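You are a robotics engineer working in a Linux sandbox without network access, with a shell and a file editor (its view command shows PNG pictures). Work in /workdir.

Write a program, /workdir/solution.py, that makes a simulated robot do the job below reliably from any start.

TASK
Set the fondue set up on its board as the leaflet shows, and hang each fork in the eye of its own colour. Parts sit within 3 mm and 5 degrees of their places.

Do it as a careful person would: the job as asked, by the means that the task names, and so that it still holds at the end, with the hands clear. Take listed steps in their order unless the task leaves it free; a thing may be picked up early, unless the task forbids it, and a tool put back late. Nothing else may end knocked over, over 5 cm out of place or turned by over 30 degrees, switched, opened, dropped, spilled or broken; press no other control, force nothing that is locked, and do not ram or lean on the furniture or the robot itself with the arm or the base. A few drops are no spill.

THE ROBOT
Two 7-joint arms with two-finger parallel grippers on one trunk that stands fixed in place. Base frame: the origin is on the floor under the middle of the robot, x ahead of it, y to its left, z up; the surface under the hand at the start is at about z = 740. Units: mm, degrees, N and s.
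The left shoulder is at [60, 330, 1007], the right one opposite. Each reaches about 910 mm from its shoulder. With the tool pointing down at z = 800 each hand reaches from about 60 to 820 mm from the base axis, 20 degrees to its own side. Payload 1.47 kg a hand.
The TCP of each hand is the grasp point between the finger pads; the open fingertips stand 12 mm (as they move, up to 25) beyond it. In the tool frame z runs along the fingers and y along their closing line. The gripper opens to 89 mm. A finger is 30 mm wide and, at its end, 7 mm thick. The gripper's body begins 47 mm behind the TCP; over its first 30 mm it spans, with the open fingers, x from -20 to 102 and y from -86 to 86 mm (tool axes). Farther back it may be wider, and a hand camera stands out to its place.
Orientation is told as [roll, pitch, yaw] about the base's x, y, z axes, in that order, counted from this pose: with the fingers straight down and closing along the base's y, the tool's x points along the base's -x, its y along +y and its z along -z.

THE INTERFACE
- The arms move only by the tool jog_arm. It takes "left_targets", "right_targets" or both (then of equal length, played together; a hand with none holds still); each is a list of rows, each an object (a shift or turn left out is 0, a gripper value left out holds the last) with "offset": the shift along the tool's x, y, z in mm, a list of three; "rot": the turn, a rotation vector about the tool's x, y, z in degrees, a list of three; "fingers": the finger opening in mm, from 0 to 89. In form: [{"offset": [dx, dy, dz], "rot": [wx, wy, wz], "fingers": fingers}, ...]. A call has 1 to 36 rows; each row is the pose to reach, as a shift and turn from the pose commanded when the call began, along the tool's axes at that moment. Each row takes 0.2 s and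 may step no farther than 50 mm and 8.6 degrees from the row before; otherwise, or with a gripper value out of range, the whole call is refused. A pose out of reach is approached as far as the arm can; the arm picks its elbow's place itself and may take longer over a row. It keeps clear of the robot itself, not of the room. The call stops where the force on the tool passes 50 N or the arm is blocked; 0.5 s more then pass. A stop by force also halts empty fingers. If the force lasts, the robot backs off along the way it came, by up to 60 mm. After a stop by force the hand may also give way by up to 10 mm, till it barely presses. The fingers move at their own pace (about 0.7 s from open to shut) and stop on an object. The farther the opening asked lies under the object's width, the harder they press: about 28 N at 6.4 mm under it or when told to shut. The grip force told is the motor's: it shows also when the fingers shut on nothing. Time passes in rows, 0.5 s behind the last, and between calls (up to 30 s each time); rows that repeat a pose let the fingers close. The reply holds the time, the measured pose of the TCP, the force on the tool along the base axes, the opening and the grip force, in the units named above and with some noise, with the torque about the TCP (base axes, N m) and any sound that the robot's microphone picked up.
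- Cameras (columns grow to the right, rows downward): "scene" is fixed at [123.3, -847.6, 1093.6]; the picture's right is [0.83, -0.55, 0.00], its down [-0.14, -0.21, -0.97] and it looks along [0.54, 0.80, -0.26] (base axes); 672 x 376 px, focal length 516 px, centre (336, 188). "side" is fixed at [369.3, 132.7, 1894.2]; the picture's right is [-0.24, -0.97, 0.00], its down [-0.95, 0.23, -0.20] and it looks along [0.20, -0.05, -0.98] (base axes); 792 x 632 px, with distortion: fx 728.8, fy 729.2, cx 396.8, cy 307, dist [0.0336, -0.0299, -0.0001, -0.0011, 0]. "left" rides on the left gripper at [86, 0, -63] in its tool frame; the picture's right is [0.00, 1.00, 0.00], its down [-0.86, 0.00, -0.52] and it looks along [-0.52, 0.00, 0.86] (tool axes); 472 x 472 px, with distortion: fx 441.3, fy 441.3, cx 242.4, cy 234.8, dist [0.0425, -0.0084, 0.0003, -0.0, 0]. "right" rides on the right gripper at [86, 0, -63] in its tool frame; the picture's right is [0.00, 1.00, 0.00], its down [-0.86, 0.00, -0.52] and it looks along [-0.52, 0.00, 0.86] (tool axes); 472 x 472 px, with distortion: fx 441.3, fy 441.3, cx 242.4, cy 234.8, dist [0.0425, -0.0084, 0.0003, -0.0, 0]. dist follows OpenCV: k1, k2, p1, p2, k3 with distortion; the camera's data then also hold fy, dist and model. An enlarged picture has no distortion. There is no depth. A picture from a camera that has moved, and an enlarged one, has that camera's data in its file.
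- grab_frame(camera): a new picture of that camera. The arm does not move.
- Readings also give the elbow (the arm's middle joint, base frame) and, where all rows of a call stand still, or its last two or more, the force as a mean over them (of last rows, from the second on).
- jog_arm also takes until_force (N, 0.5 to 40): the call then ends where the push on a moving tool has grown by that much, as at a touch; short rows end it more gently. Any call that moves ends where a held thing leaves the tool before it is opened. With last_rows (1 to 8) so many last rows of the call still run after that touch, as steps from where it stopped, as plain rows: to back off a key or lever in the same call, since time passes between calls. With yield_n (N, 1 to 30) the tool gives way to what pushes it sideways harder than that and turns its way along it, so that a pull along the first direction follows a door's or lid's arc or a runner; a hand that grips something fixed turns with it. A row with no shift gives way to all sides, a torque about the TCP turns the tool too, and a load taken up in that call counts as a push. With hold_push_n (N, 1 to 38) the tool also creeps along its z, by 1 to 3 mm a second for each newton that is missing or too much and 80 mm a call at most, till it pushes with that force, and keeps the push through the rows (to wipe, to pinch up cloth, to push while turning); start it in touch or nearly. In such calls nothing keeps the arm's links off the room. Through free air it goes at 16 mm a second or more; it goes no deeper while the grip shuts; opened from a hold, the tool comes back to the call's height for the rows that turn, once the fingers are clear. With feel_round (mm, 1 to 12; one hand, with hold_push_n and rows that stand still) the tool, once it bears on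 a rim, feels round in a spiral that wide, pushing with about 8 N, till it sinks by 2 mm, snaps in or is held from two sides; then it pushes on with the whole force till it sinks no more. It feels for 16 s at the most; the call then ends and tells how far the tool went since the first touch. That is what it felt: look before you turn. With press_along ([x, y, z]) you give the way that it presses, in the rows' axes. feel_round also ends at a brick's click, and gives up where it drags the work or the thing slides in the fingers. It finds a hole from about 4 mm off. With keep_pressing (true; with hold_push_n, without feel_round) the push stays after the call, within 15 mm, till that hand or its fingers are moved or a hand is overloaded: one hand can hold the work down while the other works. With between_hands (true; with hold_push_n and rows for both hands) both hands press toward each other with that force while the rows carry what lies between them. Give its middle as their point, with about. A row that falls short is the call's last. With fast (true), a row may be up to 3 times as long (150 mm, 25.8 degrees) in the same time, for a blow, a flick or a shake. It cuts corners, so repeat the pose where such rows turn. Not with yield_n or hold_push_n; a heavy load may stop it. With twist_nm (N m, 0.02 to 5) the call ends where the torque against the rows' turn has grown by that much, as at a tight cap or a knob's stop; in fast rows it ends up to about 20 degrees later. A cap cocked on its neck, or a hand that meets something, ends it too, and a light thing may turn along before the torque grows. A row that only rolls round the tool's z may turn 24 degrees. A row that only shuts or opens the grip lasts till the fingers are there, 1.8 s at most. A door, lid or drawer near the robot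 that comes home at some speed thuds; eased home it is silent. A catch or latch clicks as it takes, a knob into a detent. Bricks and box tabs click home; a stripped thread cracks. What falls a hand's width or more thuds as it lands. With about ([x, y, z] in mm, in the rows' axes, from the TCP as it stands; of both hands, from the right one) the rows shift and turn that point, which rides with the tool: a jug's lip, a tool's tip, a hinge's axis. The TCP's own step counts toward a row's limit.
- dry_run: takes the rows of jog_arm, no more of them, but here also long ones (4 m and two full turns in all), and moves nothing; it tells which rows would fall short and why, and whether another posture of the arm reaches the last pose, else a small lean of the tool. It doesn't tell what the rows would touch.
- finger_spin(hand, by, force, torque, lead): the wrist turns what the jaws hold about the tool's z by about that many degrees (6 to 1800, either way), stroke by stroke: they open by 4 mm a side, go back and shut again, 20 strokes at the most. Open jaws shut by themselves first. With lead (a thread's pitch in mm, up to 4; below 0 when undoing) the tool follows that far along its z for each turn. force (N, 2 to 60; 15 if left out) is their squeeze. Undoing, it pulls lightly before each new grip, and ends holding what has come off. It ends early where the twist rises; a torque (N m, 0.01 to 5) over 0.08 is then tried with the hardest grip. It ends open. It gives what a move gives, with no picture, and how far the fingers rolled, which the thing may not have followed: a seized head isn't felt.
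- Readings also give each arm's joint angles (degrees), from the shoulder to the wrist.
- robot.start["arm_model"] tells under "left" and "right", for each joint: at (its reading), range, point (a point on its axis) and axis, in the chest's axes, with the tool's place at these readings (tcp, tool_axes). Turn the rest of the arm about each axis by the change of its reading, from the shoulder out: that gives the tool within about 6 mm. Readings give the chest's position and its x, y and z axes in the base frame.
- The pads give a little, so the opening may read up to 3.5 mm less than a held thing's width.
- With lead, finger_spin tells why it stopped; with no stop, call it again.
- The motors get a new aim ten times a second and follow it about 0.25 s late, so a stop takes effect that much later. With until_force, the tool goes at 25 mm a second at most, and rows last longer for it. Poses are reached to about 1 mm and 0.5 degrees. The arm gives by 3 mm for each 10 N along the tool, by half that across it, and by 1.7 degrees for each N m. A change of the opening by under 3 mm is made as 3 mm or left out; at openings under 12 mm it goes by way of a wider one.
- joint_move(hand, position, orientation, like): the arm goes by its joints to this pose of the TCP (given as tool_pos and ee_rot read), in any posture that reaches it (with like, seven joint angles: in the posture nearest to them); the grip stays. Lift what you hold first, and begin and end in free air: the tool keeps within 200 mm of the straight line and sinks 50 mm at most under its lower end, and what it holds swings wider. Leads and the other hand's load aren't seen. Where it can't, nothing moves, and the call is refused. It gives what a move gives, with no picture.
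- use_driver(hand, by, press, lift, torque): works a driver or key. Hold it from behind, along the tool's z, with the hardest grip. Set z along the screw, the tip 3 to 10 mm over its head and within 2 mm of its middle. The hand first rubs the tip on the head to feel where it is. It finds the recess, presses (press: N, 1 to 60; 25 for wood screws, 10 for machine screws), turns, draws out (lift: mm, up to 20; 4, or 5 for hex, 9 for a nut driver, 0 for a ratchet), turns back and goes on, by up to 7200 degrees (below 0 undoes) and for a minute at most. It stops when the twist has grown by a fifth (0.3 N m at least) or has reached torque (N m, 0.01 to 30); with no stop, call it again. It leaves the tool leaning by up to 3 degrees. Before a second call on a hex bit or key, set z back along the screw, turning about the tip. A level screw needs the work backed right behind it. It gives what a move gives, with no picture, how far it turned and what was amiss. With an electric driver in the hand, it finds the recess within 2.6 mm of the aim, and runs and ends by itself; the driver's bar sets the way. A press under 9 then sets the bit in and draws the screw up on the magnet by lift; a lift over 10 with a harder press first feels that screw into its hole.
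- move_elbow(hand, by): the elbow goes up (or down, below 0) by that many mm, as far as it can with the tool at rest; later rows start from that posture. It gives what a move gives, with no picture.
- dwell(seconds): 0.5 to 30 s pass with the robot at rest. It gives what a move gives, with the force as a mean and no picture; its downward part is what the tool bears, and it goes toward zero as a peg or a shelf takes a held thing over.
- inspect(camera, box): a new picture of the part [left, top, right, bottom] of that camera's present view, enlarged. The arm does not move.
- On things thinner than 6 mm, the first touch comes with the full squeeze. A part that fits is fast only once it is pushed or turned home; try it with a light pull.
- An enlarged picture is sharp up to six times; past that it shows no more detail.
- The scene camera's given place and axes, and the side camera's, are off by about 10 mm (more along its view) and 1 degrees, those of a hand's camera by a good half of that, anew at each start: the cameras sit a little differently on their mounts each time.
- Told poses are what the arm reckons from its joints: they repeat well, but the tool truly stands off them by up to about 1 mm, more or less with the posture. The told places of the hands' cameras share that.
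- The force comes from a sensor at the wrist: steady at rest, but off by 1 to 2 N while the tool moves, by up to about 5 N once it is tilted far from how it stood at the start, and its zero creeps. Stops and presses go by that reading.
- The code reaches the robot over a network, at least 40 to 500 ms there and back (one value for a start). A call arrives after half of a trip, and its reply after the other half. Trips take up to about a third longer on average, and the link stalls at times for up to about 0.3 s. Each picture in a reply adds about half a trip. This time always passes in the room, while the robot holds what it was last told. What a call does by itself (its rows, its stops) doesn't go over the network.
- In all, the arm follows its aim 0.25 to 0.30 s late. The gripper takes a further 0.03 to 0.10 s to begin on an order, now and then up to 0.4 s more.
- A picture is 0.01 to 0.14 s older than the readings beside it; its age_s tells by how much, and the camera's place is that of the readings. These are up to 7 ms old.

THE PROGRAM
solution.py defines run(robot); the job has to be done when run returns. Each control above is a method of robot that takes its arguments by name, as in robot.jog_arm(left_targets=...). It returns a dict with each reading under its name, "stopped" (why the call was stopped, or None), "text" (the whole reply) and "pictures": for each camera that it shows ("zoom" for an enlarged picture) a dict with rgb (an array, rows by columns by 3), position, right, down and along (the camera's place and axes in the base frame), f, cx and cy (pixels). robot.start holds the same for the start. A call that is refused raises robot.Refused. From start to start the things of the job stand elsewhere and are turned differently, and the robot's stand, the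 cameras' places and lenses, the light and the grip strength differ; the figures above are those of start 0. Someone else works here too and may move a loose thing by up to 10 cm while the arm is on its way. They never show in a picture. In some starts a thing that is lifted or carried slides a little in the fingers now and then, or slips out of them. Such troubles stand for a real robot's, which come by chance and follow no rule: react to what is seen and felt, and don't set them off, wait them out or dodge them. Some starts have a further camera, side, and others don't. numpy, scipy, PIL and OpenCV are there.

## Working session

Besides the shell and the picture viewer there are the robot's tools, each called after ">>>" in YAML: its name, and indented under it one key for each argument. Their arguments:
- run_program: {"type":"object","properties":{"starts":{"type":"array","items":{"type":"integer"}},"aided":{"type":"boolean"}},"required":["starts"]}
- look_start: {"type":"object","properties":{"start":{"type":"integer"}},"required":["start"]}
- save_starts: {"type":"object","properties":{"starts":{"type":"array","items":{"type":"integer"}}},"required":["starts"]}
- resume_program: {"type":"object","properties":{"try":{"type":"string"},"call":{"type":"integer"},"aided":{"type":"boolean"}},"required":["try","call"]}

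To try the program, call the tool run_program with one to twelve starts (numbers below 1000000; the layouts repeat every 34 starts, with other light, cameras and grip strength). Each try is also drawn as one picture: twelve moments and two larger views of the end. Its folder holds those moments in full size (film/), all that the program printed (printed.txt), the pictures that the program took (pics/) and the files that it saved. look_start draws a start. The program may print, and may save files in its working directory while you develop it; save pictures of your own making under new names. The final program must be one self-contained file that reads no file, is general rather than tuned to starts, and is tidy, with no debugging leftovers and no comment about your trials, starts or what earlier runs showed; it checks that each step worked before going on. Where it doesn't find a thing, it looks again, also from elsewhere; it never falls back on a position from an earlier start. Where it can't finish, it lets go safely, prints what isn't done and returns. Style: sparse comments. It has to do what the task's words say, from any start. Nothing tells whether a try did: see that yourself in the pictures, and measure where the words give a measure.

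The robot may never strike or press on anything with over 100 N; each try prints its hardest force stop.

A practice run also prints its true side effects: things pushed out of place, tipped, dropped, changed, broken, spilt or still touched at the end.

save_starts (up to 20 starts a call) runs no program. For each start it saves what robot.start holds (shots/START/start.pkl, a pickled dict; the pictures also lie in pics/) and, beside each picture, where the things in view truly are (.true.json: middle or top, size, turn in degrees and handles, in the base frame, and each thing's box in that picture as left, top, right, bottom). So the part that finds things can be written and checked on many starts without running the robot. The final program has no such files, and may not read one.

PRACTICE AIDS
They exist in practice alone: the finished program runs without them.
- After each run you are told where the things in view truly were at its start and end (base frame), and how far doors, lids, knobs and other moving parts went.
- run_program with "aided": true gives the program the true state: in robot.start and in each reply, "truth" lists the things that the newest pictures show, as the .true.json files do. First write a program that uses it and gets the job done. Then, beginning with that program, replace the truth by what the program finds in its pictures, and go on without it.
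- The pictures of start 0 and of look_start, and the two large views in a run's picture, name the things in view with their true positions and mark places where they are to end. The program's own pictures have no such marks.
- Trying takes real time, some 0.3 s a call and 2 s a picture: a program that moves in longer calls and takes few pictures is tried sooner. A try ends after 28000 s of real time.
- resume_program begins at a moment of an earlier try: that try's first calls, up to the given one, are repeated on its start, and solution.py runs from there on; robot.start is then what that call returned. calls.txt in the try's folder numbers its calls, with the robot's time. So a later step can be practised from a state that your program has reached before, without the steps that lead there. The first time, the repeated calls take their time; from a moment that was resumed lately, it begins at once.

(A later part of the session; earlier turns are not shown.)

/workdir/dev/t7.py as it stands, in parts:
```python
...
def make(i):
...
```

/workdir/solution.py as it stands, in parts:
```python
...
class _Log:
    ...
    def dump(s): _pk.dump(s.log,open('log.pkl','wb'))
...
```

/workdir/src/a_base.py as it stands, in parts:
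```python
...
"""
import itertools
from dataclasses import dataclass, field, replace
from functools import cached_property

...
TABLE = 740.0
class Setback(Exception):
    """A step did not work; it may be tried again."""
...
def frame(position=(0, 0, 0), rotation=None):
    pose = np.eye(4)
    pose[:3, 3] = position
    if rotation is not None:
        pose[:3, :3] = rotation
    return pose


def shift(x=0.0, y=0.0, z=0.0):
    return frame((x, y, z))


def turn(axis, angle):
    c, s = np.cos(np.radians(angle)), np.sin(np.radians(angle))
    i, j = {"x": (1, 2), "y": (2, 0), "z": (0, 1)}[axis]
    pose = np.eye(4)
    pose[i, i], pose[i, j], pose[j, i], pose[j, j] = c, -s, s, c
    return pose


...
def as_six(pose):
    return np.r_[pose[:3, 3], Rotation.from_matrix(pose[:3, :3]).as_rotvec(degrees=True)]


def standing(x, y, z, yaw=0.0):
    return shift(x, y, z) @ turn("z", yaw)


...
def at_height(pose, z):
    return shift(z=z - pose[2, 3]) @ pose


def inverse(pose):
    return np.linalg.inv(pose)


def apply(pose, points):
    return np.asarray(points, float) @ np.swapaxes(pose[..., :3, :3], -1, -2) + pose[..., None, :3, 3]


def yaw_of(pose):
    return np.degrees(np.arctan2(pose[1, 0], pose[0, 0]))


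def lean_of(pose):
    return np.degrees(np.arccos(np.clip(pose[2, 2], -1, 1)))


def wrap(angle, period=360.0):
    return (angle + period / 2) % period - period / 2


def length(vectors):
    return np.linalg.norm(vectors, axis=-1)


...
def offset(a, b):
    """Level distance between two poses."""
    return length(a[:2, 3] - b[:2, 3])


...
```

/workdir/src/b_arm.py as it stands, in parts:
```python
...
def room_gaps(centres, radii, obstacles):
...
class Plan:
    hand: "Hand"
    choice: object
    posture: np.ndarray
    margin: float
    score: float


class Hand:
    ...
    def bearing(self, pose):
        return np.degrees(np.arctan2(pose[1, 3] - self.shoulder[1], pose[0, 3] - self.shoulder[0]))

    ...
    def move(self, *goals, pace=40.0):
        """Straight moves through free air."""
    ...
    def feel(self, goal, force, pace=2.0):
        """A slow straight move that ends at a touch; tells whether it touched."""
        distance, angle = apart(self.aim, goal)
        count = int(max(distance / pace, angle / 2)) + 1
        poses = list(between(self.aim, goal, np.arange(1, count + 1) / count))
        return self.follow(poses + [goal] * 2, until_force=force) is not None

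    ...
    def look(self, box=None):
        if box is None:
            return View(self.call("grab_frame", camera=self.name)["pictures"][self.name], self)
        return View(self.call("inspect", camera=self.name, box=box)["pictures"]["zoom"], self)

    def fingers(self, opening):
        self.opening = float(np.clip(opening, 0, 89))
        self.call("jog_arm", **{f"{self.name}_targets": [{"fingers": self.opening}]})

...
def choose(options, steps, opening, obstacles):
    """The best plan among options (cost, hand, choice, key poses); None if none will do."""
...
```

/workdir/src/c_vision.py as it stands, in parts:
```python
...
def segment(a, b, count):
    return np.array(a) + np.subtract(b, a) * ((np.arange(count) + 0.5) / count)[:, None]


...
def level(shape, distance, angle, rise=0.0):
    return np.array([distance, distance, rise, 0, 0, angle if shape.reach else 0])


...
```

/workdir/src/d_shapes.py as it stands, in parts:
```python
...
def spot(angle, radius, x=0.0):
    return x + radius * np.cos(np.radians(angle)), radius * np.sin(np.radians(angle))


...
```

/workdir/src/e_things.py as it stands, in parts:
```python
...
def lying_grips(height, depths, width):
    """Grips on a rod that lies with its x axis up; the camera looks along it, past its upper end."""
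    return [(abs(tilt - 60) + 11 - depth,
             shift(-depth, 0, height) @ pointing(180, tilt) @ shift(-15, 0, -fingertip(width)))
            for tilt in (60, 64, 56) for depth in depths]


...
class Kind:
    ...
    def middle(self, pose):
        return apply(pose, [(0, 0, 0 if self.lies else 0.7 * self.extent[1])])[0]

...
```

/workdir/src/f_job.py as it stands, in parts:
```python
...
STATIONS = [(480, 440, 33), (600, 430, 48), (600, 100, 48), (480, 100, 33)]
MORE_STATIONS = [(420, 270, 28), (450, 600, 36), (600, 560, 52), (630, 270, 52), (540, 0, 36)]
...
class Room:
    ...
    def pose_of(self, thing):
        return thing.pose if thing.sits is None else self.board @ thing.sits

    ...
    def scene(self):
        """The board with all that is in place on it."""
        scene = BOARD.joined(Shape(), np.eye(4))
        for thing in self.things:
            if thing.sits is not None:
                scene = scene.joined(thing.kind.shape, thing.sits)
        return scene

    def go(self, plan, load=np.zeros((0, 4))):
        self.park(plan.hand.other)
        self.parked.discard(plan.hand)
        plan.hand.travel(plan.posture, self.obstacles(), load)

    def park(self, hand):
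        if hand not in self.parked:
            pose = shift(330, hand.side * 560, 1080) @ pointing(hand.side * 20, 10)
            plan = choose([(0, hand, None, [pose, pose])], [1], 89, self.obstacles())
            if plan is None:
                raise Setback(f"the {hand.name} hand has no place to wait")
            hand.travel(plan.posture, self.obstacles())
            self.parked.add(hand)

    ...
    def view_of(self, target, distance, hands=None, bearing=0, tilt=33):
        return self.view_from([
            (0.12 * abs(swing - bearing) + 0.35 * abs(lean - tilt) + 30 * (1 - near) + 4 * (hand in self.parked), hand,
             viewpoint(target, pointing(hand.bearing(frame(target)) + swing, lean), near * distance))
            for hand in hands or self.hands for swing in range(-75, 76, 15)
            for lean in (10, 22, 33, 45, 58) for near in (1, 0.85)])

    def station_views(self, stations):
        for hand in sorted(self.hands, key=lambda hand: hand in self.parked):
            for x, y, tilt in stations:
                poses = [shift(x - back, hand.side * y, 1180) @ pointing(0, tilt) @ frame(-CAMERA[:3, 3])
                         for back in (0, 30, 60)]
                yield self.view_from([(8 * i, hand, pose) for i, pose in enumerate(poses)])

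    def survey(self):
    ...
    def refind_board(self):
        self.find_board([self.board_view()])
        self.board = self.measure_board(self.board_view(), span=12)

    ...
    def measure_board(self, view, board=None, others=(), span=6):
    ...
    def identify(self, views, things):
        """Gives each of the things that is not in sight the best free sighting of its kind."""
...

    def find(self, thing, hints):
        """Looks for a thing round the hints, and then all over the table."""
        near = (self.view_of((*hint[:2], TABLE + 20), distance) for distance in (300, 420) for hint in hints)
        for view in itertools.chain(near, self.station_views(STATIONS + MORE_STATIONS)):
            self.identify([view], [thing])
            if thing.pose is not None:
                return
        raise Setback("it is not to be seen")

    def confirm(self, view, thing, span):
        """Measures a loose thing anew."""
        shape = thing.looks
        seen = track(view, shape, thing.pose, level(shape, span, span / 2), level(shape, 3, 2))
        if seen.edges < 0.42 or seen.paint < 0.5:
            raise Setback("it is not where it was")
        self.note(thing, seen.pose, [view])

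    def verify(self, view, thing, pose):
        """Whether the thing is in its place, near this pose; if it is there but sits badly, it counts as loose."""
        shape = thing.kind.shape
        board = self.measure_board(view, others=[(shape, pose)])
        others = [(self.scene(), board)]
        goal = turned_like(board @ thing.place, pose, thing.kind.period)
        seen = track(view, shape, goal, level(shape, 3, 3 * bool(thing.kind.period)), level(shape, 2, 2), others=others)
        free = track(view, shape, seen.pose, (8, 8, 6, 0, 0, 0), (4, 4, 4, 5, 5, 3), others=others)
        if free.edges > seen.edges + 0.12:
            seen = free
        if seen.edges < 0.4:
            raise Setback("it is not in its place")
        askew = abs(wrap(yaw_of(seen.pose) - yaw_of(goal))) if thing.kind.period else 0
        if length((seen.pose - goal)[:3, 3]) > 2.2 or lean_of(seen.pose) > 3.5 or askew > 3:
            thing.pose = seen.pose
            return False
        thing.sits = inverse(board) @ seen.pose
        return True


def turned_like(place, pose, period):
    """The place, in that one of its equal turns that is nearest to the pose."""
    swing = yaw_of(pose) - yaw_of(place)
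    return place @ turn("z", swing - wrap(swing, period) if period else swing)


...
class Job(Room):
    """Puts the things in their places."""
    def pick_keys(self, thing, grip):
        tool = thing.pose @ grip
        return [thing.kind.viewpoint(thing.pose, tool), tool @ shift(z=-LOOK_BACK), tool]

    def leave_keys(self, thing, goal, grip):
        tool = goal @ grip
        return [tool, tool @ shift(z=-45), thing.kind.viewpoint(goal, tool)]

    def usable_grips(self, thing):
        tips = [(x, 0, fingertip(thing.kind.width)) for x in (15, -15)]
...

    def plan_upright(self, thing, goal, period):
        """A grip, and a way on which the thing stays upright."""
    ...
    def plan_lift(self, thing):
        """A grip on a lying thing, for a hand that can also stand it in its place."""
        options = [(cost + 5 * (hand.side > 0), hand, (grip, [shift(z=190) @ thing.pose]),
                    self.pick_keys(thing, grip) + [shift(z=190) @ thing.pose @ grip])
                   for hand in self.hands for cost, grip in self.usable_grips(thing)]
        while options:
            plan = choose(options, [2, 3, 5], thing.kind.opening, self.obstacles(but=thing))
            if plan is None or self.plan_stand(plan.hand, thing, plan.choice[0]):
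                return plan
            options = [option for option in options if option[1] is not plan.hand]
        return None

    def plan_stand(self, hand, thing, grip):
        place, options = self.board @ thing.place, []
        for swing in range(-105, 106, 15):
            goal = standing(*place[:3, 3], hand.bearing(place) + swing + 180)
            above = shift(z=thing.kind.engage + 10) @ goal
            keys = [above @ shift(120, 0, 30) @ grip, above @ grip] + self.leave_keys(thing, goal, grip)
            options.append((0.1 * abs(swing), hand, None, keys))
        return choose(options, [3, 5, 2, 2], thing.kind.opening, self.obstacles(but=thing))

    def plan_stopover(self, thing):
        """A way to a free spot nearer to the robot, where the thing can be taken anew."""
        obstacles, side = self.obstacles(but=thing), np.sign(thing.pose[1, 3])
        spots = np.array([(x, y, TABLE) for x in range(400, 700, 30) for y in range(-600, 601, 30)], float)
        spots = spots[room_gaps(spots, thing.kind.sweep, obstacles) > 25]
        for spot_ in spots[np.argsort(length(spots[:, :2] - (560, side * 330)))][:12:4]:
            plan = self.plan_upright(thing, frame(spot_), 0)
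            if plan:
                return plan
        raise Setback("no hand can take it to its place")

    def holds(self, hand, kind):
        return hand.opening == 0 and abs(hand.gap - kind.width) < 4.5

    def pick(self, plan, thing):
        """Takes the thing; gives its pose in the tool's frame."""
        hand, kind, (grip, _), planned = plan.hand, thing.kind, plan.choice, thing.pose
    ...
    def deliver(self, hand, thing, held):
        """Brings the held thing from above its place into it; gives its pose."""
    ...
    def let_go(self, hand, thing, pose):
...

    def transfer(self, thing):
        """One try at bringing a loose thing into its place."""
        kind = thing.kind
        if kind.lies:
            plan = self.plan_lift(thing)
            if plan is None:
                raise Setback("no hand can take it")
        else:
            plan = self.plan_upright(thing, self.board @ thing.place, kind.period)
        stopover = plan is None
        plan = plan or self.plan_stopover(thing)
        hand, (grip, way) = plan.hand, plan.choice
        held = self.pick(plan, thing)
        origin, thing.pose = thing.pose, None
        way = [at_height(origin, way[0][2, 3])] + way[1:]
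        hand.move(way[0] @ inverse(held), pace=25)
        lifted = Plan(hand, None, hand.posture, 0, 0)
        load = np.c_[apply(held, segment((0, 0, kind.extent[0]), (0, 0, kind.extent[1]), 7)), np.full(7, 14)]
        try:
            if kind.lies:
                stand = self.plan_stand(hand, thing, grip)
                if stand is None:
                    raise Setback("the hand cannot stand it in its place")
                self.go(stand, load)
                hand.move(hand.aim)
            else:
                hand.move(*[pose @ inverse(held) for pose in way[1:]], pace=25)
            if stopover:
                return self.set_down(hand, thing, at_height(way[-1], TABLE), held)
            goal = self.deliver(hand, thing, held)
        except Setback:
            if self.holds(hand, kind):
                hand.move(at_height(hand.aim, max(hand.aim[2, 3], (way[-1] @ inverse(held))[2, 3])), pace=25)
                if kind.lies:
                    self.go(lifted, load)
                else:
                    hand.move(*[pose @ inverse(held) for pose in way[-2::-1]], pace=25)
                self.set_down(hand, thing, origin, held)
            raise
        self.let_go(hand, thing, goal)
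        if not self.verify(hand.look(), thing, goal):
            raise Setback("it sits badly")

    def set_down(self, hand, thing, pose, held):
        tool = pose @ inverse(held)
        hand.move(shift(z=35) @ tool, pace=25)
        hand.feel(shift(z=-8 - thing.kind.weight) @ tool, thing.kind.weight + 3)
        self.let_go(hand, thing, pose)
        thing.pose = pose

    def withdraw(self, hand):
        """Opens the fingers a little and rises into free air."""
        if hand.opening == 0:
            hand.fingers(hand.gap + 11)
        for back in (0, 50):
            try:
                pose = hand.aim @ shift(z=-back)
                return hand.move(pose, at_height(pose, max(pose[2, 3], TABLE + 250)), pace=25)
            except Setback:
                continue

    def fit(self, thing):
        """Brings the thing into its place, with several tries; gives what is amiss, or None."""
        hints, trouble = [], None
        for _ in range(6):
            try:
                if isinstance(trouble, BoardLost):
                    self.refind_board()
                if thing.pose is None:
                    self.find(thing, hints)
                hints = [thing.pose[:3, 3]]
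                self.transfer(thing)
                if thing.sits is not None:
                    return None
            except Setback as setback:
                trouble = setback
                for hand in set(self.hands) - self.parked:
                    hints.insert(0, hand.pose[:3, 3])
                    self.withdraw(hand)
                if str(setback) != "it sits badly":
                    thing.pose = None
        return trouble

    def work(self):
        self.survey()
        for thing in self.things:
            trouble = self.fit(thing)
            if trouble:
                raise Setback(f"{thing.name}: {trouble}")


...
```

```bash
cd /workdir; python - <<'E'
p='src/f_job.py'; s=open(p).read()
old=s[s.index('        options = [(cost + 5 * (hand.side > 0)'):s.index('        while options:')]
new='''        options = []
        for hand, (cost, grip) in itertools.product(self.hands, self.usable_grips(thing)):
            for outwards in (0, -70, 90):
                raised = shift(*spot(hand.bearing(thing.pose), outwards), 170) @ thing.pose
                way = [shift(z=50) @ thing.pose, raised]
                keys = self.pick_keys(thing, grip) + [pose @ grip for pose in way]
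                options.append((cost + 5 * (hand in self.parked) + abs(outwards) / 40, hand, (grip, way), keys))
'''
s=s.replace(old,new).replace("plan = choose(options, [2, 3, 5], thing.kind.opening","plan = choose(options, [2, 3, 2, 4], thing.kind.opening")
open(p,'w').write(s)
p='src/e_things.py'; s=open(p).read()
s=s.replace("for tilt in (60, 64, 56) for depth","for tilt in (60, 64, 56, 68, 52) for depth"); open(p,'w').write(s)
E
cd dev; cat > t9.py <<'E'
from t7 import *
J=make(8)
for t in J.things:
    if 'fork' in t.name: break
    t.pose=None; t.sits=t.place
for u in J.things: u.pose=None; u.holder=[]
J.board=shift(60,200)@J.board; J.leaflet=shift(60,200)@J.leaflet
for yaw in eval(sys.argv[1]):
  print('yaw',yaw)
  for x in range(640,359,-35):
    row=''
    for y in range(-120,-601,-40):
        t.pose=standing(x,y,761,yaw)@turn('y',-90); p=J.plan_lift(t); row+=' --- ' if p is None else ' %s%-3.0f'%(p.hand.name[0],p.margin)
    print(x,row,flush=True)
E
export OMP_NUM_THREADS=1; (python t9.py "[0]" > o1.txt &); python t9.py "[-12]"; sleep 3; cat o1.txt
```

```text
yaw -12
640  l30  l30  l30  l30  r30  r30  r30  r30  r30  r30  r30  r30  r30 
605  l30  l30  l30  l30  r29  r30  r28  r30  r30  r30  r26  r30  r30 
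570  l30  l30  l30  l30  l30  r30  r27  r30  r30  r29  r28  r30  r30 
535  l30  l30  l30  l30  l30  l29  r28  r27  r26  r30  r30  r29  r30 
500  l30  l30  l30  l30  l30  l30  l19  r13  r6   r19  r26  r30  r30 
465  l30  l30  l30  l30  l30  l30  l30  r10  r13  r10  r16  r22  r28 
430  l30  l30  l30  l30  l30  l30  l30  r15  r19  r13  r18  r23  r29 
395  l30  l30  l30  l30  l30  l30  l30  r14  r26  r27  r19  r25  r29 
360  l30  l30  l30  l30  l30  l30  l30  l23  r26  r30  r20  r25  r30 
yaw 0
640  l30  l30  l30  r30  r30  r30  r30  r30  r30  r30  r30  r30  r30 
605  l30  l30  l30  l30  r26  r30  r28  r30  r30  r28  r30  r30  r30 
570  l30  l30  l30  l30  l29  r27  r30  r30  r29  r30  r30  r30  r30 
535  l30  l30  l30  l30  l30  r15  r23  r24  r30  r23  r28  r30  r30 
500  l30  l30  l30  l30  l30  l26  r13  r11  r16  r24  r30  r30  r30 
465  l30  l30  l30  l30  l30  l30  r16  r13  r18  r24  r30  r30  r30 
430  l30  l30  l30  l30  l30  l29  r21  r25  r18  r25  r29  r30  r30 
395  l30  l30  l30  l30  l30  l30  r22  r30  r21  r19  r30  r30  r30 
360  l30  l30  l30  l30  l30  l30  l25  r22  r23  r19  r26  r30  r30 
```

```bash
cd /workdir; python - <<'E'
p='src/f_job.py'; s=open(p).read()

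old=s[s.index('    def find(self, thing, hints):'):s.index('    def confirm(')]
new='''    def find(self, thing, hints):
        """Looks for a thing in its place, round the hints, and then all over the table."""
        place = self.board @ thing.place
        if any(offset(hint, place) < 70 for hint in hints):
            if self.verify(self.view_of(thing.kind.middle(place), 260), thing, place):
                return
        near = (self.view_of((*hint[:2, 3], TABLE + 20), distance) for distance in (300, 420) for hint in hints)
        for view in itertools.chain(near, self.station_views(STATIONS + MORE_STATIONS)):
            self.identify([view], [thing])
            if thing.pose is not None:
                return
        raise Setback("it is not to be seen")

'''
s=s.replace(old,new)

old=s[s.index('    def verify('):s.index('def turned_like(')]
new='''    def verify(self, view, thing, pose):
        """Whether the thing is at its place, near this pose; if it sits badly there, it counts as loose."""
        kind = thing.kind
        shape = replace(kind.shape, paint=[patch for patch in kind.shape.paint if "table" not in patch[0]])
        board = self.measure_board(view, others=[(shape, pose)])
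        others = [(self.scene(), board)]
        goal = turned_like(board @ thing.place, pose, kind.period)
        seen = track(view, shape, goal, level(shape, 3, 4 * bool(kind.period)), level(shape, 2, 2), others=others)
        free = track(view, shape, seen.pose, (8, 8, 6, 0, 0, 0), (4, 4, 4, 5, 5, 3), others=others)
        if free.edges > seen.edges + 0.12:
            seen = free
        if seen.edges < 0.42 or seen.paint < 0.45:
            return False
        askew = abs(wrap(yaw_of(seen.pose) - yaw_of(goal))) if kind.period else 0
        if length((seen.pose - goal)[:3, 3]) > 2.6 or lean_of(seen.pose) > 4 or askew > 3.5:
            thing.pose, thing.looks = seen.pose, shape
        else:
            thing.sits = inverse(board) @ seen.pose
        return True


'''
s=s.replace(old,new)

old=s[s.index('    def plan_stand('):s.index('    def holds(')]
new='''    def plan_stand(self, hand, thing, grip):
        """A side from which to bring the thing, upright, over its place."""
        place, obstacles, options = self.board @ thing.place, self.obstacles(but=thing), []
        for swing in range(-105, 106, 15):
            goal = standing(*place[:3, 3], hand.bearing(place) + swing + 180)
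            above = shift(z=thing.kind.engage + 10) @ goal
            before = above @ shift(120, 0, 30)
            tips = segment(*[apply(pose, [(0, 0, thing.kind.extent[0])])[0] for pose in (before, above)], 20)
            if room_gaps(tips, 0, obstacles).min() > 8:
                keys = [before @ grip, above @ grip] + self.leave_keys(thing, goal, grip)
                options.append((0.1 * abs(swing), hand, None, keys))
        return choose(options, [3, 5, 2, 2], thing.kind.opening, obstacles)

    def plan_stopover(self, thing):
        """A way to a free spot nearer to the robot, where the thing can be taken anew."""
        obstacles, side = self.obstacles(but=thing), np.sign(thing.pose[1, 3])
        spots = np.array([(x, y, TABLE) for x in range(470, 700, 30) for y in range(-540, 541, 30)], float)
        spots = spots[room_gaps(spots, thing.kind.sweep, obstacles) > 25]
        for free in spots[np.argsort(length(spots[:, :2] - (560, side * 330)))][:12:4]:
            plan = self.plan_upright(thing, frame(free), 0)
            if plan:
                return plan
        raise Setback("no hand can take it to its place")

'''
s=s.replace(old,new)

old=s[s.index('    def transfer('):s.index('    def set_down(')]
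new='''    def transfer(self, thing):
        """One try at bringing a loose thing into its place."""
        kind, place = thing.kind, self.board @ thing.place
        direct = self.plan_lift(thing) if kind.lies else self.plan_upright(thing, place, kind.period)
        if kind.lies and not direct:
            raise Setback("no hand can take it")
        plan = direct or self.plan_stopover(thing)
        hand, (grip, way) = plan.hand, plan.choice
        held = self.pick(plan, thing)
        origin, thing.pose, lifted = thing.pose, None, None
        way = [at_height(origin, way[0][2, 3])] + way[1:]
        load = np.c_[apply(held, segment((0, 0, kind.extent[0]), (0, 0, kind.extent[1]), 7)), np.full(7, 14)]
        try:
            hand.move(*[pose @ inverse(held) for pose in way], pace=25)
            if not direct:
                return self.set_down(hand, thing, at_height(way[-1], TABLE), held)
            if kind.lies:
                lifted = Plan(hand, None, hand.posture)
                self.go(self.plan_stand(hand, thing, grip), load)
            goal = self.deliver(hand, thing, held)
        except Setback:
            if self.holds(hand, kind):
                clear = max(way[-1][2, 3], place[2, 3] + kind.engage + 30) - (hand.aim @ held)[2, 3]
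                hand.move(shift(z=max(0, clear)) @ hand.aim, pace=25)
                if lifted:
                    self.go(lifted, load)
                hand.move(*[pose @ inverse(held) for pose in way[-2::-1]], pace=25)
                self.set_down(hand, thing, origin, held)
            raise
        self.let_go(hand, thing, goal)
        if not self.verify(hand.look(), thing, goal):
            raise Setback("it is not in its place")

'''
s=s.replace(old,new)

old=s[s.index('    def withdraw('):]
new='''    def withdraw(self, hand):
        """Puts down whatever the fingers are shut on, and rises into free air."""
        if hand.opening == 0:
            if hand.gap > 3:
                hand.feel(at_height(hand.aim, TABLE + 25), 6, 5)
            hand.fingers(hand.gap + 11)
        for back in (0, 50):
            with suppress(Setback):
                pose = hand.aim @ shift(z=-back)
                return hand.move(pose, at_height(pose, max(pose[2, 3], TABLE + 250)), pace=25)

    def fit(self, thing):
        """Brings the thing into its place, with several tries; gives what is amiss, or None."""
        hints, trouble = [], None
        for _ in range(7):
            try:
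                if isinstance(trouble, BoardLost):
                    self.refind_board()
                if self.pose_of(thing) is None:
                    self.find(thing, hints)
                if thing.sits is None:
                    hints, trouble = [thing.pose], "it sits badly"
                    self.transfer(thing)
                if thing.sits is not None:
                    return None
            except Setback as setback:
                trouble, thing.pose = setback, None
                for hand in set(self.hands) - self.parked:
                    hints = [hand.pose] + hints[-1:]
                    self.withdraw(hand)
        return trouble

    def work(self):
        self.survey()
        for thing in self.things:
            trouble = self.fit(thing)
            if trouble:
                print(f"The {thing.name} is not in place: {trouble}")
                if not thing.kind.lies:
                    return


def run(robot):
    job = Job(robot)
    try:
        job.work()
    except Setback as setback:
        print("Stopped:", setback)
    for hand in sorted(job.hands, key=lambda hand: hand in job.parked):
        with suppress(Setback):
            job.park(hand)
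    undone = [thing.name for thing in job.things if thing.sits is None] if job.things else ["everything"]
    print("Not done: " + ", ".join(undone) if undone else "The fondue set is up.")
'''
s=s.replace(old,new)
s=s.replace('''    def go(self, plan, load=np.zeros((0, 4))):
''','''    def go(self, plan, load=np.zeros((0, 4))):
        if plan is None:
            raise Setback("no arm gets there")
''').replace('''        if plan is None:
            raise Setback("no camera gets there")
''','')
open(p,'w').write(s)
p='src/a_base.py'; s=open(p).read()
s=s.replace("import itertools\n","import itertools\nfrom contextlib import suppress\n"); open(p,'w').write(s)
p='src/b_arm.py'; s=open(p).read()
s=s.replace("    margin: float\n    score: float\n","    margin: float = 0.0\n    score: float = 0.0\n"); open(p,'w').write(s)
E
cat > dev/hook.py <<'E'


# ---- dev logging
import pickle as _pk, time as _time, traceback as _tb
np.set_printoptions(precision=1,suppress=True,linewidth=190)
class _Log:
    def __init__(s, r): s.r=r; s.start=r.start; s.Refused=r.Refused; s.log=[]; s.last=dict(r.start); s.truth=r.start.get('truth') or []; s.tag='survey'; s.n=0; s.f=open('out.txt','w')
    def say(s,*a,loud=False):
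        t=' '.join(str(x) for x in a); print('[%d %.0fs]'%(s.n,s.last['time_s']),t,file=s.f,flush=True)
        if loud: print('[%d]'%s.n,t[:150])
    def __getattr__(s, n):
        def f(**k):
            s.n+=1
            o=getattr(s.r,n)(**k)
            s.last.update({a:b for a,b in o.items() if a not in('pictures','truth')})
            if o.get('truth') is not None: s.truth=o['truth']
            for c,p in (o.get('pictures') or {}).items():
                s.log.append(dict(tag=s.tag,call=s.n,hand=k.get('camera'),pic={a:b for a,b in p.items() if a!='rgb'},read={a:b for a,b in s.last.items() if a not in('pictures','truth','text','arm_model')},truth=o.get('truth'),extra=dict(EXTRA)))
            if o.get('stopped') and 'changed by as much' not in o['stopped']: s.say('   [stopped]',o['stopped'][:200],loud=True)
            t=o.get('text') or ''
            if 'sound' in t or 'hear' in t: s.say('   [sound]',[l for l in t.split('\n') if 'sound' in l or 'hear' in l],loud=True)
            return o
        return f
EXTRA={}; _R=None; _S=[]; _J=None
_TN={'snuffer':'burner snuffer','pot':'fondue pot'}
def _tp(t):
    c=np.array(t['centre']); z=t['foot_top_z'][0]; n=t['name']
    if n=='stove ring': return standing(c[0],c[1],c[2]-4,t['yaw'])@shift(0,-9.7)
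    if n=='fondue pot': return standing(c[0],c[1],z,t['yaw']-90)@shift(-30)
    if 'fork' in n: return shift(*c) if t['foot_top_z'][1]-z>100 else standing(*c,t['yaw']+90)@shift(-57.5)
    if 'board' in n: return standing(c[0],c[1],z,t['yaw'])@shift(100)
    return standing(c[0],c[1],z,0)
def _err(name,pose):
    n=_TN.get(name,'stove leg' if 'leg' in name else name.replace(' fork',' fondue fork')); T=[_tp(t) for t in _R.truth if t['name']==n]
    if not T or pose is None: return ''
    T=min(T,key=lambda T:offset(T,pose)); return 'err%s'%(pose-T)[:3,3]
_track=track
def track(*a,**k): s=_track(*a,**k); _S.append(s); return s
def _sc(): t=' '.join('%.2f/%.2f'%(s.edges,s.paint) for s in _S[-6:]); _S.clear(); return t
def _wrap(cls,name,after=None,before=None):
    old=getattr(cls,name)
    def f(self,*a,**k):
        if before: before(self,*a,**k)
        try: r=old(self,*a,**k)
        except Setback as e:
            if not hasattr(e,'told'): e.told=1; _R.say('  SETBACK',_R.tag,'in',name+':',e,_sc(),loud=True)
            raise
        if after: after(self,r,*a,**k)
        return r
    setattr(cls,name,f)
def _tag(t,**ex): _R.tag=t; EXTRA.clear(); EXTRA.update(ex,mounts={h.name:(h.mount,h.balance) for h in _J.hands},board=_J.board,leaflet=_J.leaflet,things={t.name:(t.pose,t.sits) for t in _J.things})
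def _nm(t): return t.name.replace(' ','_')
_wrap(Room,'calibrate',lambda s,r,h:_R.say('mount',h.name,as_six(h.mount),_err('fondue board',s.board),_sc()),lambda s,h:_tag('board'))
_wrap(Room,'find_board',lambda s,r,v:_R.say('board found',s.board[:3,3],'%.1f'%yaw_of(s.board),_err('fondue board',s.board),_sc()))
_wrap(Room,'survey',lambda s,r:_R.say('leaflet',s.leaflet[:2,3],'missing',[t.name for t in s.things if t.pose is None],_sc()[:0]))
_wrap(Room,'find',lambda s,r,t,h:_R.say('  found',t.name,'sits' if t.sits is not None else t.pose[:3,3],_err(t.name,t.pose),_sc(),loud=True),lambda s,t,h:_tag('find '+_nm(t)))
_wrap(Room,'confirm',lambda s,r,v,t,sp:_R.say('  confirm',_sc(),_err(t.name,t.pose)))
_wrap(Room,'verify',lambda s,r,v,t,p:_R.say('  verify',t.name,r,_sc(),'BAD %s lean %.1f'%((inverse(s.board@t.place)@t.pose)[:3,3],lean_of(t.pose)) if t.pose is not None else t.sits is not None and (t.sits-t.place)[:3,3],_err(t.name,s.pose_of(t)),loud=t.sits is None))
_wrap(Job,'pick',lambda s,r,p,t:_R.say('  picked gap',p.hand.gap),lambda s,p,t:(_tag('look '+_nm(t),grip=p.choice[0]),_R.say(t.name,p.hand.name,'tilt %.0f margin %.0f'%(180-lean_of(t.pose@p.choice[0]),p.margin))))
_wrap(Job,'sight',lambda s,r,h,t,held,b=None:_R.say('  sight',_sc(),'held moved',as_six(inverse(held)@r[0]),'board',(r[1]@t.place-s.board@t.place)[:2,3],'%.1f'%wrap(yaw_of(r[1])-yaw_of(s.board)),_err('fondue board',r[1])),lambda s,h,t,held,b=None:_tag(('sight ' if b is None else 'hover ')+_nm(t),held=held))
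_wrap(Job,'lower',lambda s,r,h,k,tool:_R.say('  lower' if r<6 else '  lower %s HIGH'%_R.tag,'%.1f'%r,h.force,loud=r>=6))
_wrap(Job,'let_go',None,lambda s,h,t,p:_tag('after '+_nm(t),pose=p))
_wrap(Job,'set_down',lambda s,r,h,t,p,held:_R.say('  set down',t.name,p[:3,3],loud=True))
for _n in ('transfer','deliver','withdraw','refind_board'): _wrap(Job,_n)
_wrap(Hand,'feel_round',lambda s,r,w:_R.say('  felt round',_R.last['text'][:200].replace('\n',' ')))
_init=Job.__init__
def _i(s,r):
    global _J; _init(s,r); _J=s
Job.__init__=_i
_run=run
def run(robot):
    global _R; _R=_Log(robot)
    try: _run(_R)
    finally: _pk.dump(_R.log,open('log.pkl','wb'))
E
cat > build.sh <<'E'
#!/bin/bash
cd /workdir; cat src/a_base.py src/b_arm.py src/c_vision.py src/d_shapes.py src/e_things.py src/f_job.py > solution.py
[ "$1" = dev ] && cat dev/hook.py >> solution.py
python -c "import solution"
E
chmod +x build.sh; ./build.sh dev; cat dev/lg.py | head -30
```

```text
import pickle,sys,cv2,numpy as np,glob,os
def rundir(r):
    return r if os.path.isdir(str(r)) else glob.glob('/workdir/runs/%03d_*'%int(r))[0]
def load(r):
    d=rundir(r); L=pickle.load(open(d+'/log.pkl','rb')); fs=sorted([f for f in glob.glob(d+'/pics/*.png') if not os.path.basename(f).startswith('000')],key=lambda f:int(os.path.basename(f).split('_')[0]))
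    for l,f in zip(L,fs[len(fs)-len(L):]): l['pic']['rgb']=cv2.imread(f)[...,::-1].copy(); l['file']=f
    return L
def mont(ims,nc,fn='/workdir/dev/m.png'):
    h=max(i.shape[0] for i in ims);w=max(i.shape[1] for i in ims)
    ims=[np.pad(i,((0,h-i.shape[0]),(0,w-i.shape[1]),(0,0))) for i in ims]
    while len(ims)%nc: ims.append(ims[0]*0)
    cv2.imwrite(fn,np.vstack([np.hstack(ims[i:i+nc]) for i in range(0,len(ims),nc)]))
if __name__=='__main__':
    L=load(sys.argv[1]); a=sys.argv[2]
    ids=[i for i,l in enumerate(L) if any(t in l['tag'] for t in a[1:].split(','))] if a[0]==':' else eval(a)
    nc=int(sys.argv[3]); sc=float(sys.argv[4]) if len(sys.argv)>4 else 1; ims=[]
    for i in ids:
        im=L[i]['pic']['rgb'][...,::-1].copy()
        if len(sys.argv)>5: im=(255*(im/255.)**float(sys.argv[5])).astype(np.uint8)
        im=cv2.resize(im,None,fx=sc,fy=sc,interpolation=cv2.INTER_AREA if sc<1 else cv2.INTER_CUBIC)
        cv2.putText(im,'%d %s'%(i,L[i]['tag']),(5,15),0,0.5,(255,0,255),1); ims.append(im)
    mont(ims,nc); print(len(L))
```

>>> run_program:
  starts: [40,43]
  aided: true

```text
start 40: the program ran to its end; ended at 910 s after 532 calls; force stops 0; side effects: none; picture: runs/012_start40/film.png
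truly, at the start (base frame, mm): fondue board middle [677.0, 96.0, 812.0], turned -91.0 degrees; stove leg middle [742.0, -132.0, 785.0], turned -113.0 degrees; stove leg middle [726.0, -169.0, 785.0], turned -113.0 degrees; stove leg middle [710.0, -205.0, 785.0], turned -113.0 degrees; burner bowl middle [523.0, 19.0, 753.0], turned 76.0 degrees; fuel tin middle [507.0, 105.0, 756.0], turned -151.0 degrees; burner cover middle [410.0, -15.0, 747.0], turned 71.0 degrees; burner snuffer middle [776.0, -358.0, 752.0], turned -4.0 degrees; stove ring middle [484.0, 340.0, 756.0], turned -87.0 degrees; fondue pot middle [494.0, 562.0, 775.0], turned 171.0 degrees; splash guard middle [722.0, 380.0, 753.0], turned -86.0 degrees; red fondue fork middle [549.0, -231.0, 761.0], turned -85.0 degrees; yellow fondue fork middle [540.0, -130.0, 761.0], turned -85.0 degrees; green fondue fork middle [554.0, -299.0, 761.0], turned -85.0 degrees; blue fondue fork middle [546.0, -197.0, 761.0], turned -85.0 degrees; white fondue fork middle [543.0, -163.0, 761.0], turned -85.0 degrees
truly, at the end (base frame, mm): fondue board middle [677.0, 96.0, 812.0], turned -91.0 degrees; stove leg middle [646.0, 105.0, 800.0], turned -114.0 degrees; stove leg middle [740.0, 157.0, 800.0], turned -90.0 degrees; stove leg middle [648.0, 212.0, 800.0], turned -115.0 degrees; burner bowl middle [678.0, 158.0, 773.0], turned 125.0 degrees; burner cover middle [678.0, 158.0, 793.0], turned 100.0 degrees; burner snuffer middle [679.0, 159.0, 806.0], turned 33.0 degrees; stove ring middle [688.0, 158.0, 834.0], turned -91.0 degrees; fondue pot middle [648.0, 159.0, 864.0], turned -91.0 degrees; splash guard middle [680.0, 157.0, 901.0], turned -106.0 degrees; red fondue fork middle [676.0, -40.0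, 862.0], turned 74.0 degrees; yellow fondue fork middle [707.0, -22.0, 862.0], turned 91.0 degrees; green fondue fork middle [707.0, 15.0, 862.0], turned 49.0 degrees; blue fondue fork middle [676.0, 32.0, 862.0], turned 49.0 degrees; white fondue fork middle [645.0, 15.0, 862.0], turned 47.0 degrees; purple fondue fork middle [644.0, -22.0, 862.0], turned 89.0 degrees
[189]    [stopped] stopped in row 5 (right hand): the held thing left the tool; the commanded pose is now the measured one
[189]   SETBACK look leg_3 in transfer: stopped in row 5 (right hand): the held thing left the tool; the commanded pose is now the measured one 
[195]   found leg 3 [ 742.  -131.6  745. ] err[0.  0.4 0. ] 0.79/0.95 0.55/0.66 0.21/0.90 0.19/0.72 0.08/0.70
[211]   lower hover leg_3 HIGH 15.4 [-0.6 -0.4 -0.9]
[214]   SETBACK after leg_3 in let_go: the right hand fell short by 7 mm and 1 degrees 
[222]   found leg 3 sits  
[253]   SETBACK sight pot in sight: the board has been moved 0.58/1.00 0.59/1.00 0.32/1.00
[260]   set down pot [489.8 531.7 740. ]
[271]   found pot [488.7 529.2 740. ] err[-0.6 -1.1 -0. ] 0.72/1.00 0.90/0.80 0.84/0.60
[283]   SETBACK sight pot in sight: the board has been moved 0.57/1.00 0.59/1.00 0.34/1.00
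[290]   set down pot [489.7 529.7 740. ]
[301]   found pot [488.9 527.7 740. ] err[ 0.1 -0.8 -0. ] 0.72/1.00 0.89/0.81 0.83/0.60
[313]   SETBACK sight pot in sight: the board has been moved 0.56/1.00 0.59/1.00 0.33/1.00
[320]   set down pot [489.4 528.4 740. ]
[331]   found pot [487.7 525.7 740. ] err[-0.6 -0.8 -0. ] 0.70/1.00 0.87/0.81 0.82/0.61
[403]    [stopped] stopped in row 11 (left hand): the held thing left the tool; the commanded pose is now the measured one
[403]   SETBACK look yellow_fork in transfer: stopped in row 11 (left hand): the held thing left the tool; the commanded pose is now the measured one 
[409]   found yellow fork [ 420.3 -131.6  746.5] err[  1.8   0.4 -11.5] 0.79/0.55 0.43/0.77 0.82/0.57 0.44/0.76
The fondue set is up.

start 43: the program ran to its end; ended at 782 s after 471 calls; force stops 0; side effects: none; picture: runs/012_start43/film.png
truly, at the start (base frame, mm): fondue board middle [646.0, -11.0, 812.0], turned -92.0 degrees; stove leg middle [738.0, -238.0, 785.0], turned -92.0 degrees; stove leg middle [736.0, -278.0, 785.0], turned -92.0 degrees; stove leg middle [735.0, -318.0, 785.0], turned -92.0 degrees; burner bowl middle [497.0, 100.0, 753.0], turned 159.0 degrees; fuel tin middle [512.0, -105.0, 756.0], turned -98.0 degrees; burner cover middle [427.0, -103.0, 747.0], turned 157.0 degrees; burner snuffer middle [607.0, -467.0, 752.0], turned 34.0 degrees; stove ring middle [510.0, 244.0, 756.0], turned -79.0 degrees; fondue pot middle [706.0, 444.0, 775.0], turned 101.0 degrees; splash guard middle [733.0, 261.0, 753.0], turned -83.0 degrees; red fondue fork middle [499.0, -324.0, 761.0], turned -80.0 degrees; yellow fondue fork middle [481.0, -223.0, 761.0], turned -80.0 degrees; green fondue fork middle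 [511.0, -391.0, 761.0], turned -80.0 degrees; blue fondue fork middle [493.0, -290.0, 761.0], turned -80.0 degrees; white fondue fork middle [487.0, -257.0, 761.0], turned -80.0 degrees
truly, at the end (base frame, mm): fondue board middle [646.0, -11.0, 812.0], turned -92.0 degrees; stove leg middle [615.0, -1.0, 800.0], turned -129.0 degrees; stove leg middle [620.0, 106.0, 800.0], turned -59.0 degrees; stove leg middle [710.0, 48.0, 800.0], turned -57.0 degrees; burner bowl middle [649.0, 51.0, 773.0], turned 161.0 degrees; fuel tin middle [649.0, 51.0, 780.0], turned -86.0 degrees; burner cover middle [649.0, 51.0, 793.0], turned -180.0 degrees; burner snuffer middle [650.0, 52.0, 806.0], turned 81.0 degrees; stove ring middle [658.0, 50.0, 834.0], turned -92.0 degrees; fondue pot middle [618.0, 53.0, 864.0], turned -92.0 degrees; splash guard middle [649.0, 51.0, 901.0], turned -103.0 degrees; red fondue fork middle [641.0, -147.0, 862.0], turned 139.0 degrees; yellow fondue fork middle [673.0, -129.0, 862.0], turned 108.0 degrees; green fondue fork middle [674.0, -95.0, 862.0], turned 96.0 degrees; blue fondue fork middle [644.0, -74.0, 862.0], turned 128.0 degrees; white fondue fork middle [611.0, -91.0, 862.0], turned 98.0 degrees
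[87]   SETBACK look fuel_tin in pick: the fingers closed to 0 mm 
[93]   found fuel tin [481.5 -44.2 740. ] err[ 0.5 -0.2  0. ] 0.97/1.00 0.39/0.84
[169]   lower hover leg_1 HIGH 15.1 [ 0.1 -0.8 -0.8]
[172]   SETBACK after leg_1 in let_go: the right hand fell short by 8 mm and 1 degrees 
[180]   found leg 1 sits  
[198]   lower hover leg_2 HIGH 16.5 [-0.3  0.2 -0.4]
[199]    [stopped] stopped in row 3 (right hand): it sank and bears again, or is held from two sides; the commanded pose is now the measured one
[375]    [stopped] stopped in row 6 (right hand): the held thing left the tool; the commanded pose is now the measured one
[375]   SETBACK look red_fork in transfer: stopped in row 6 (right hand): the held thing left the tool; the commanded pose is now the measured one 
[381]   found red fork [ 436.9 -330.3  761. ] err[-0.1 -0.3  0. ] 0.66/1.00 0.40/1.00 0.64/1.00 0.39/1.00
The fondue set is up.
```

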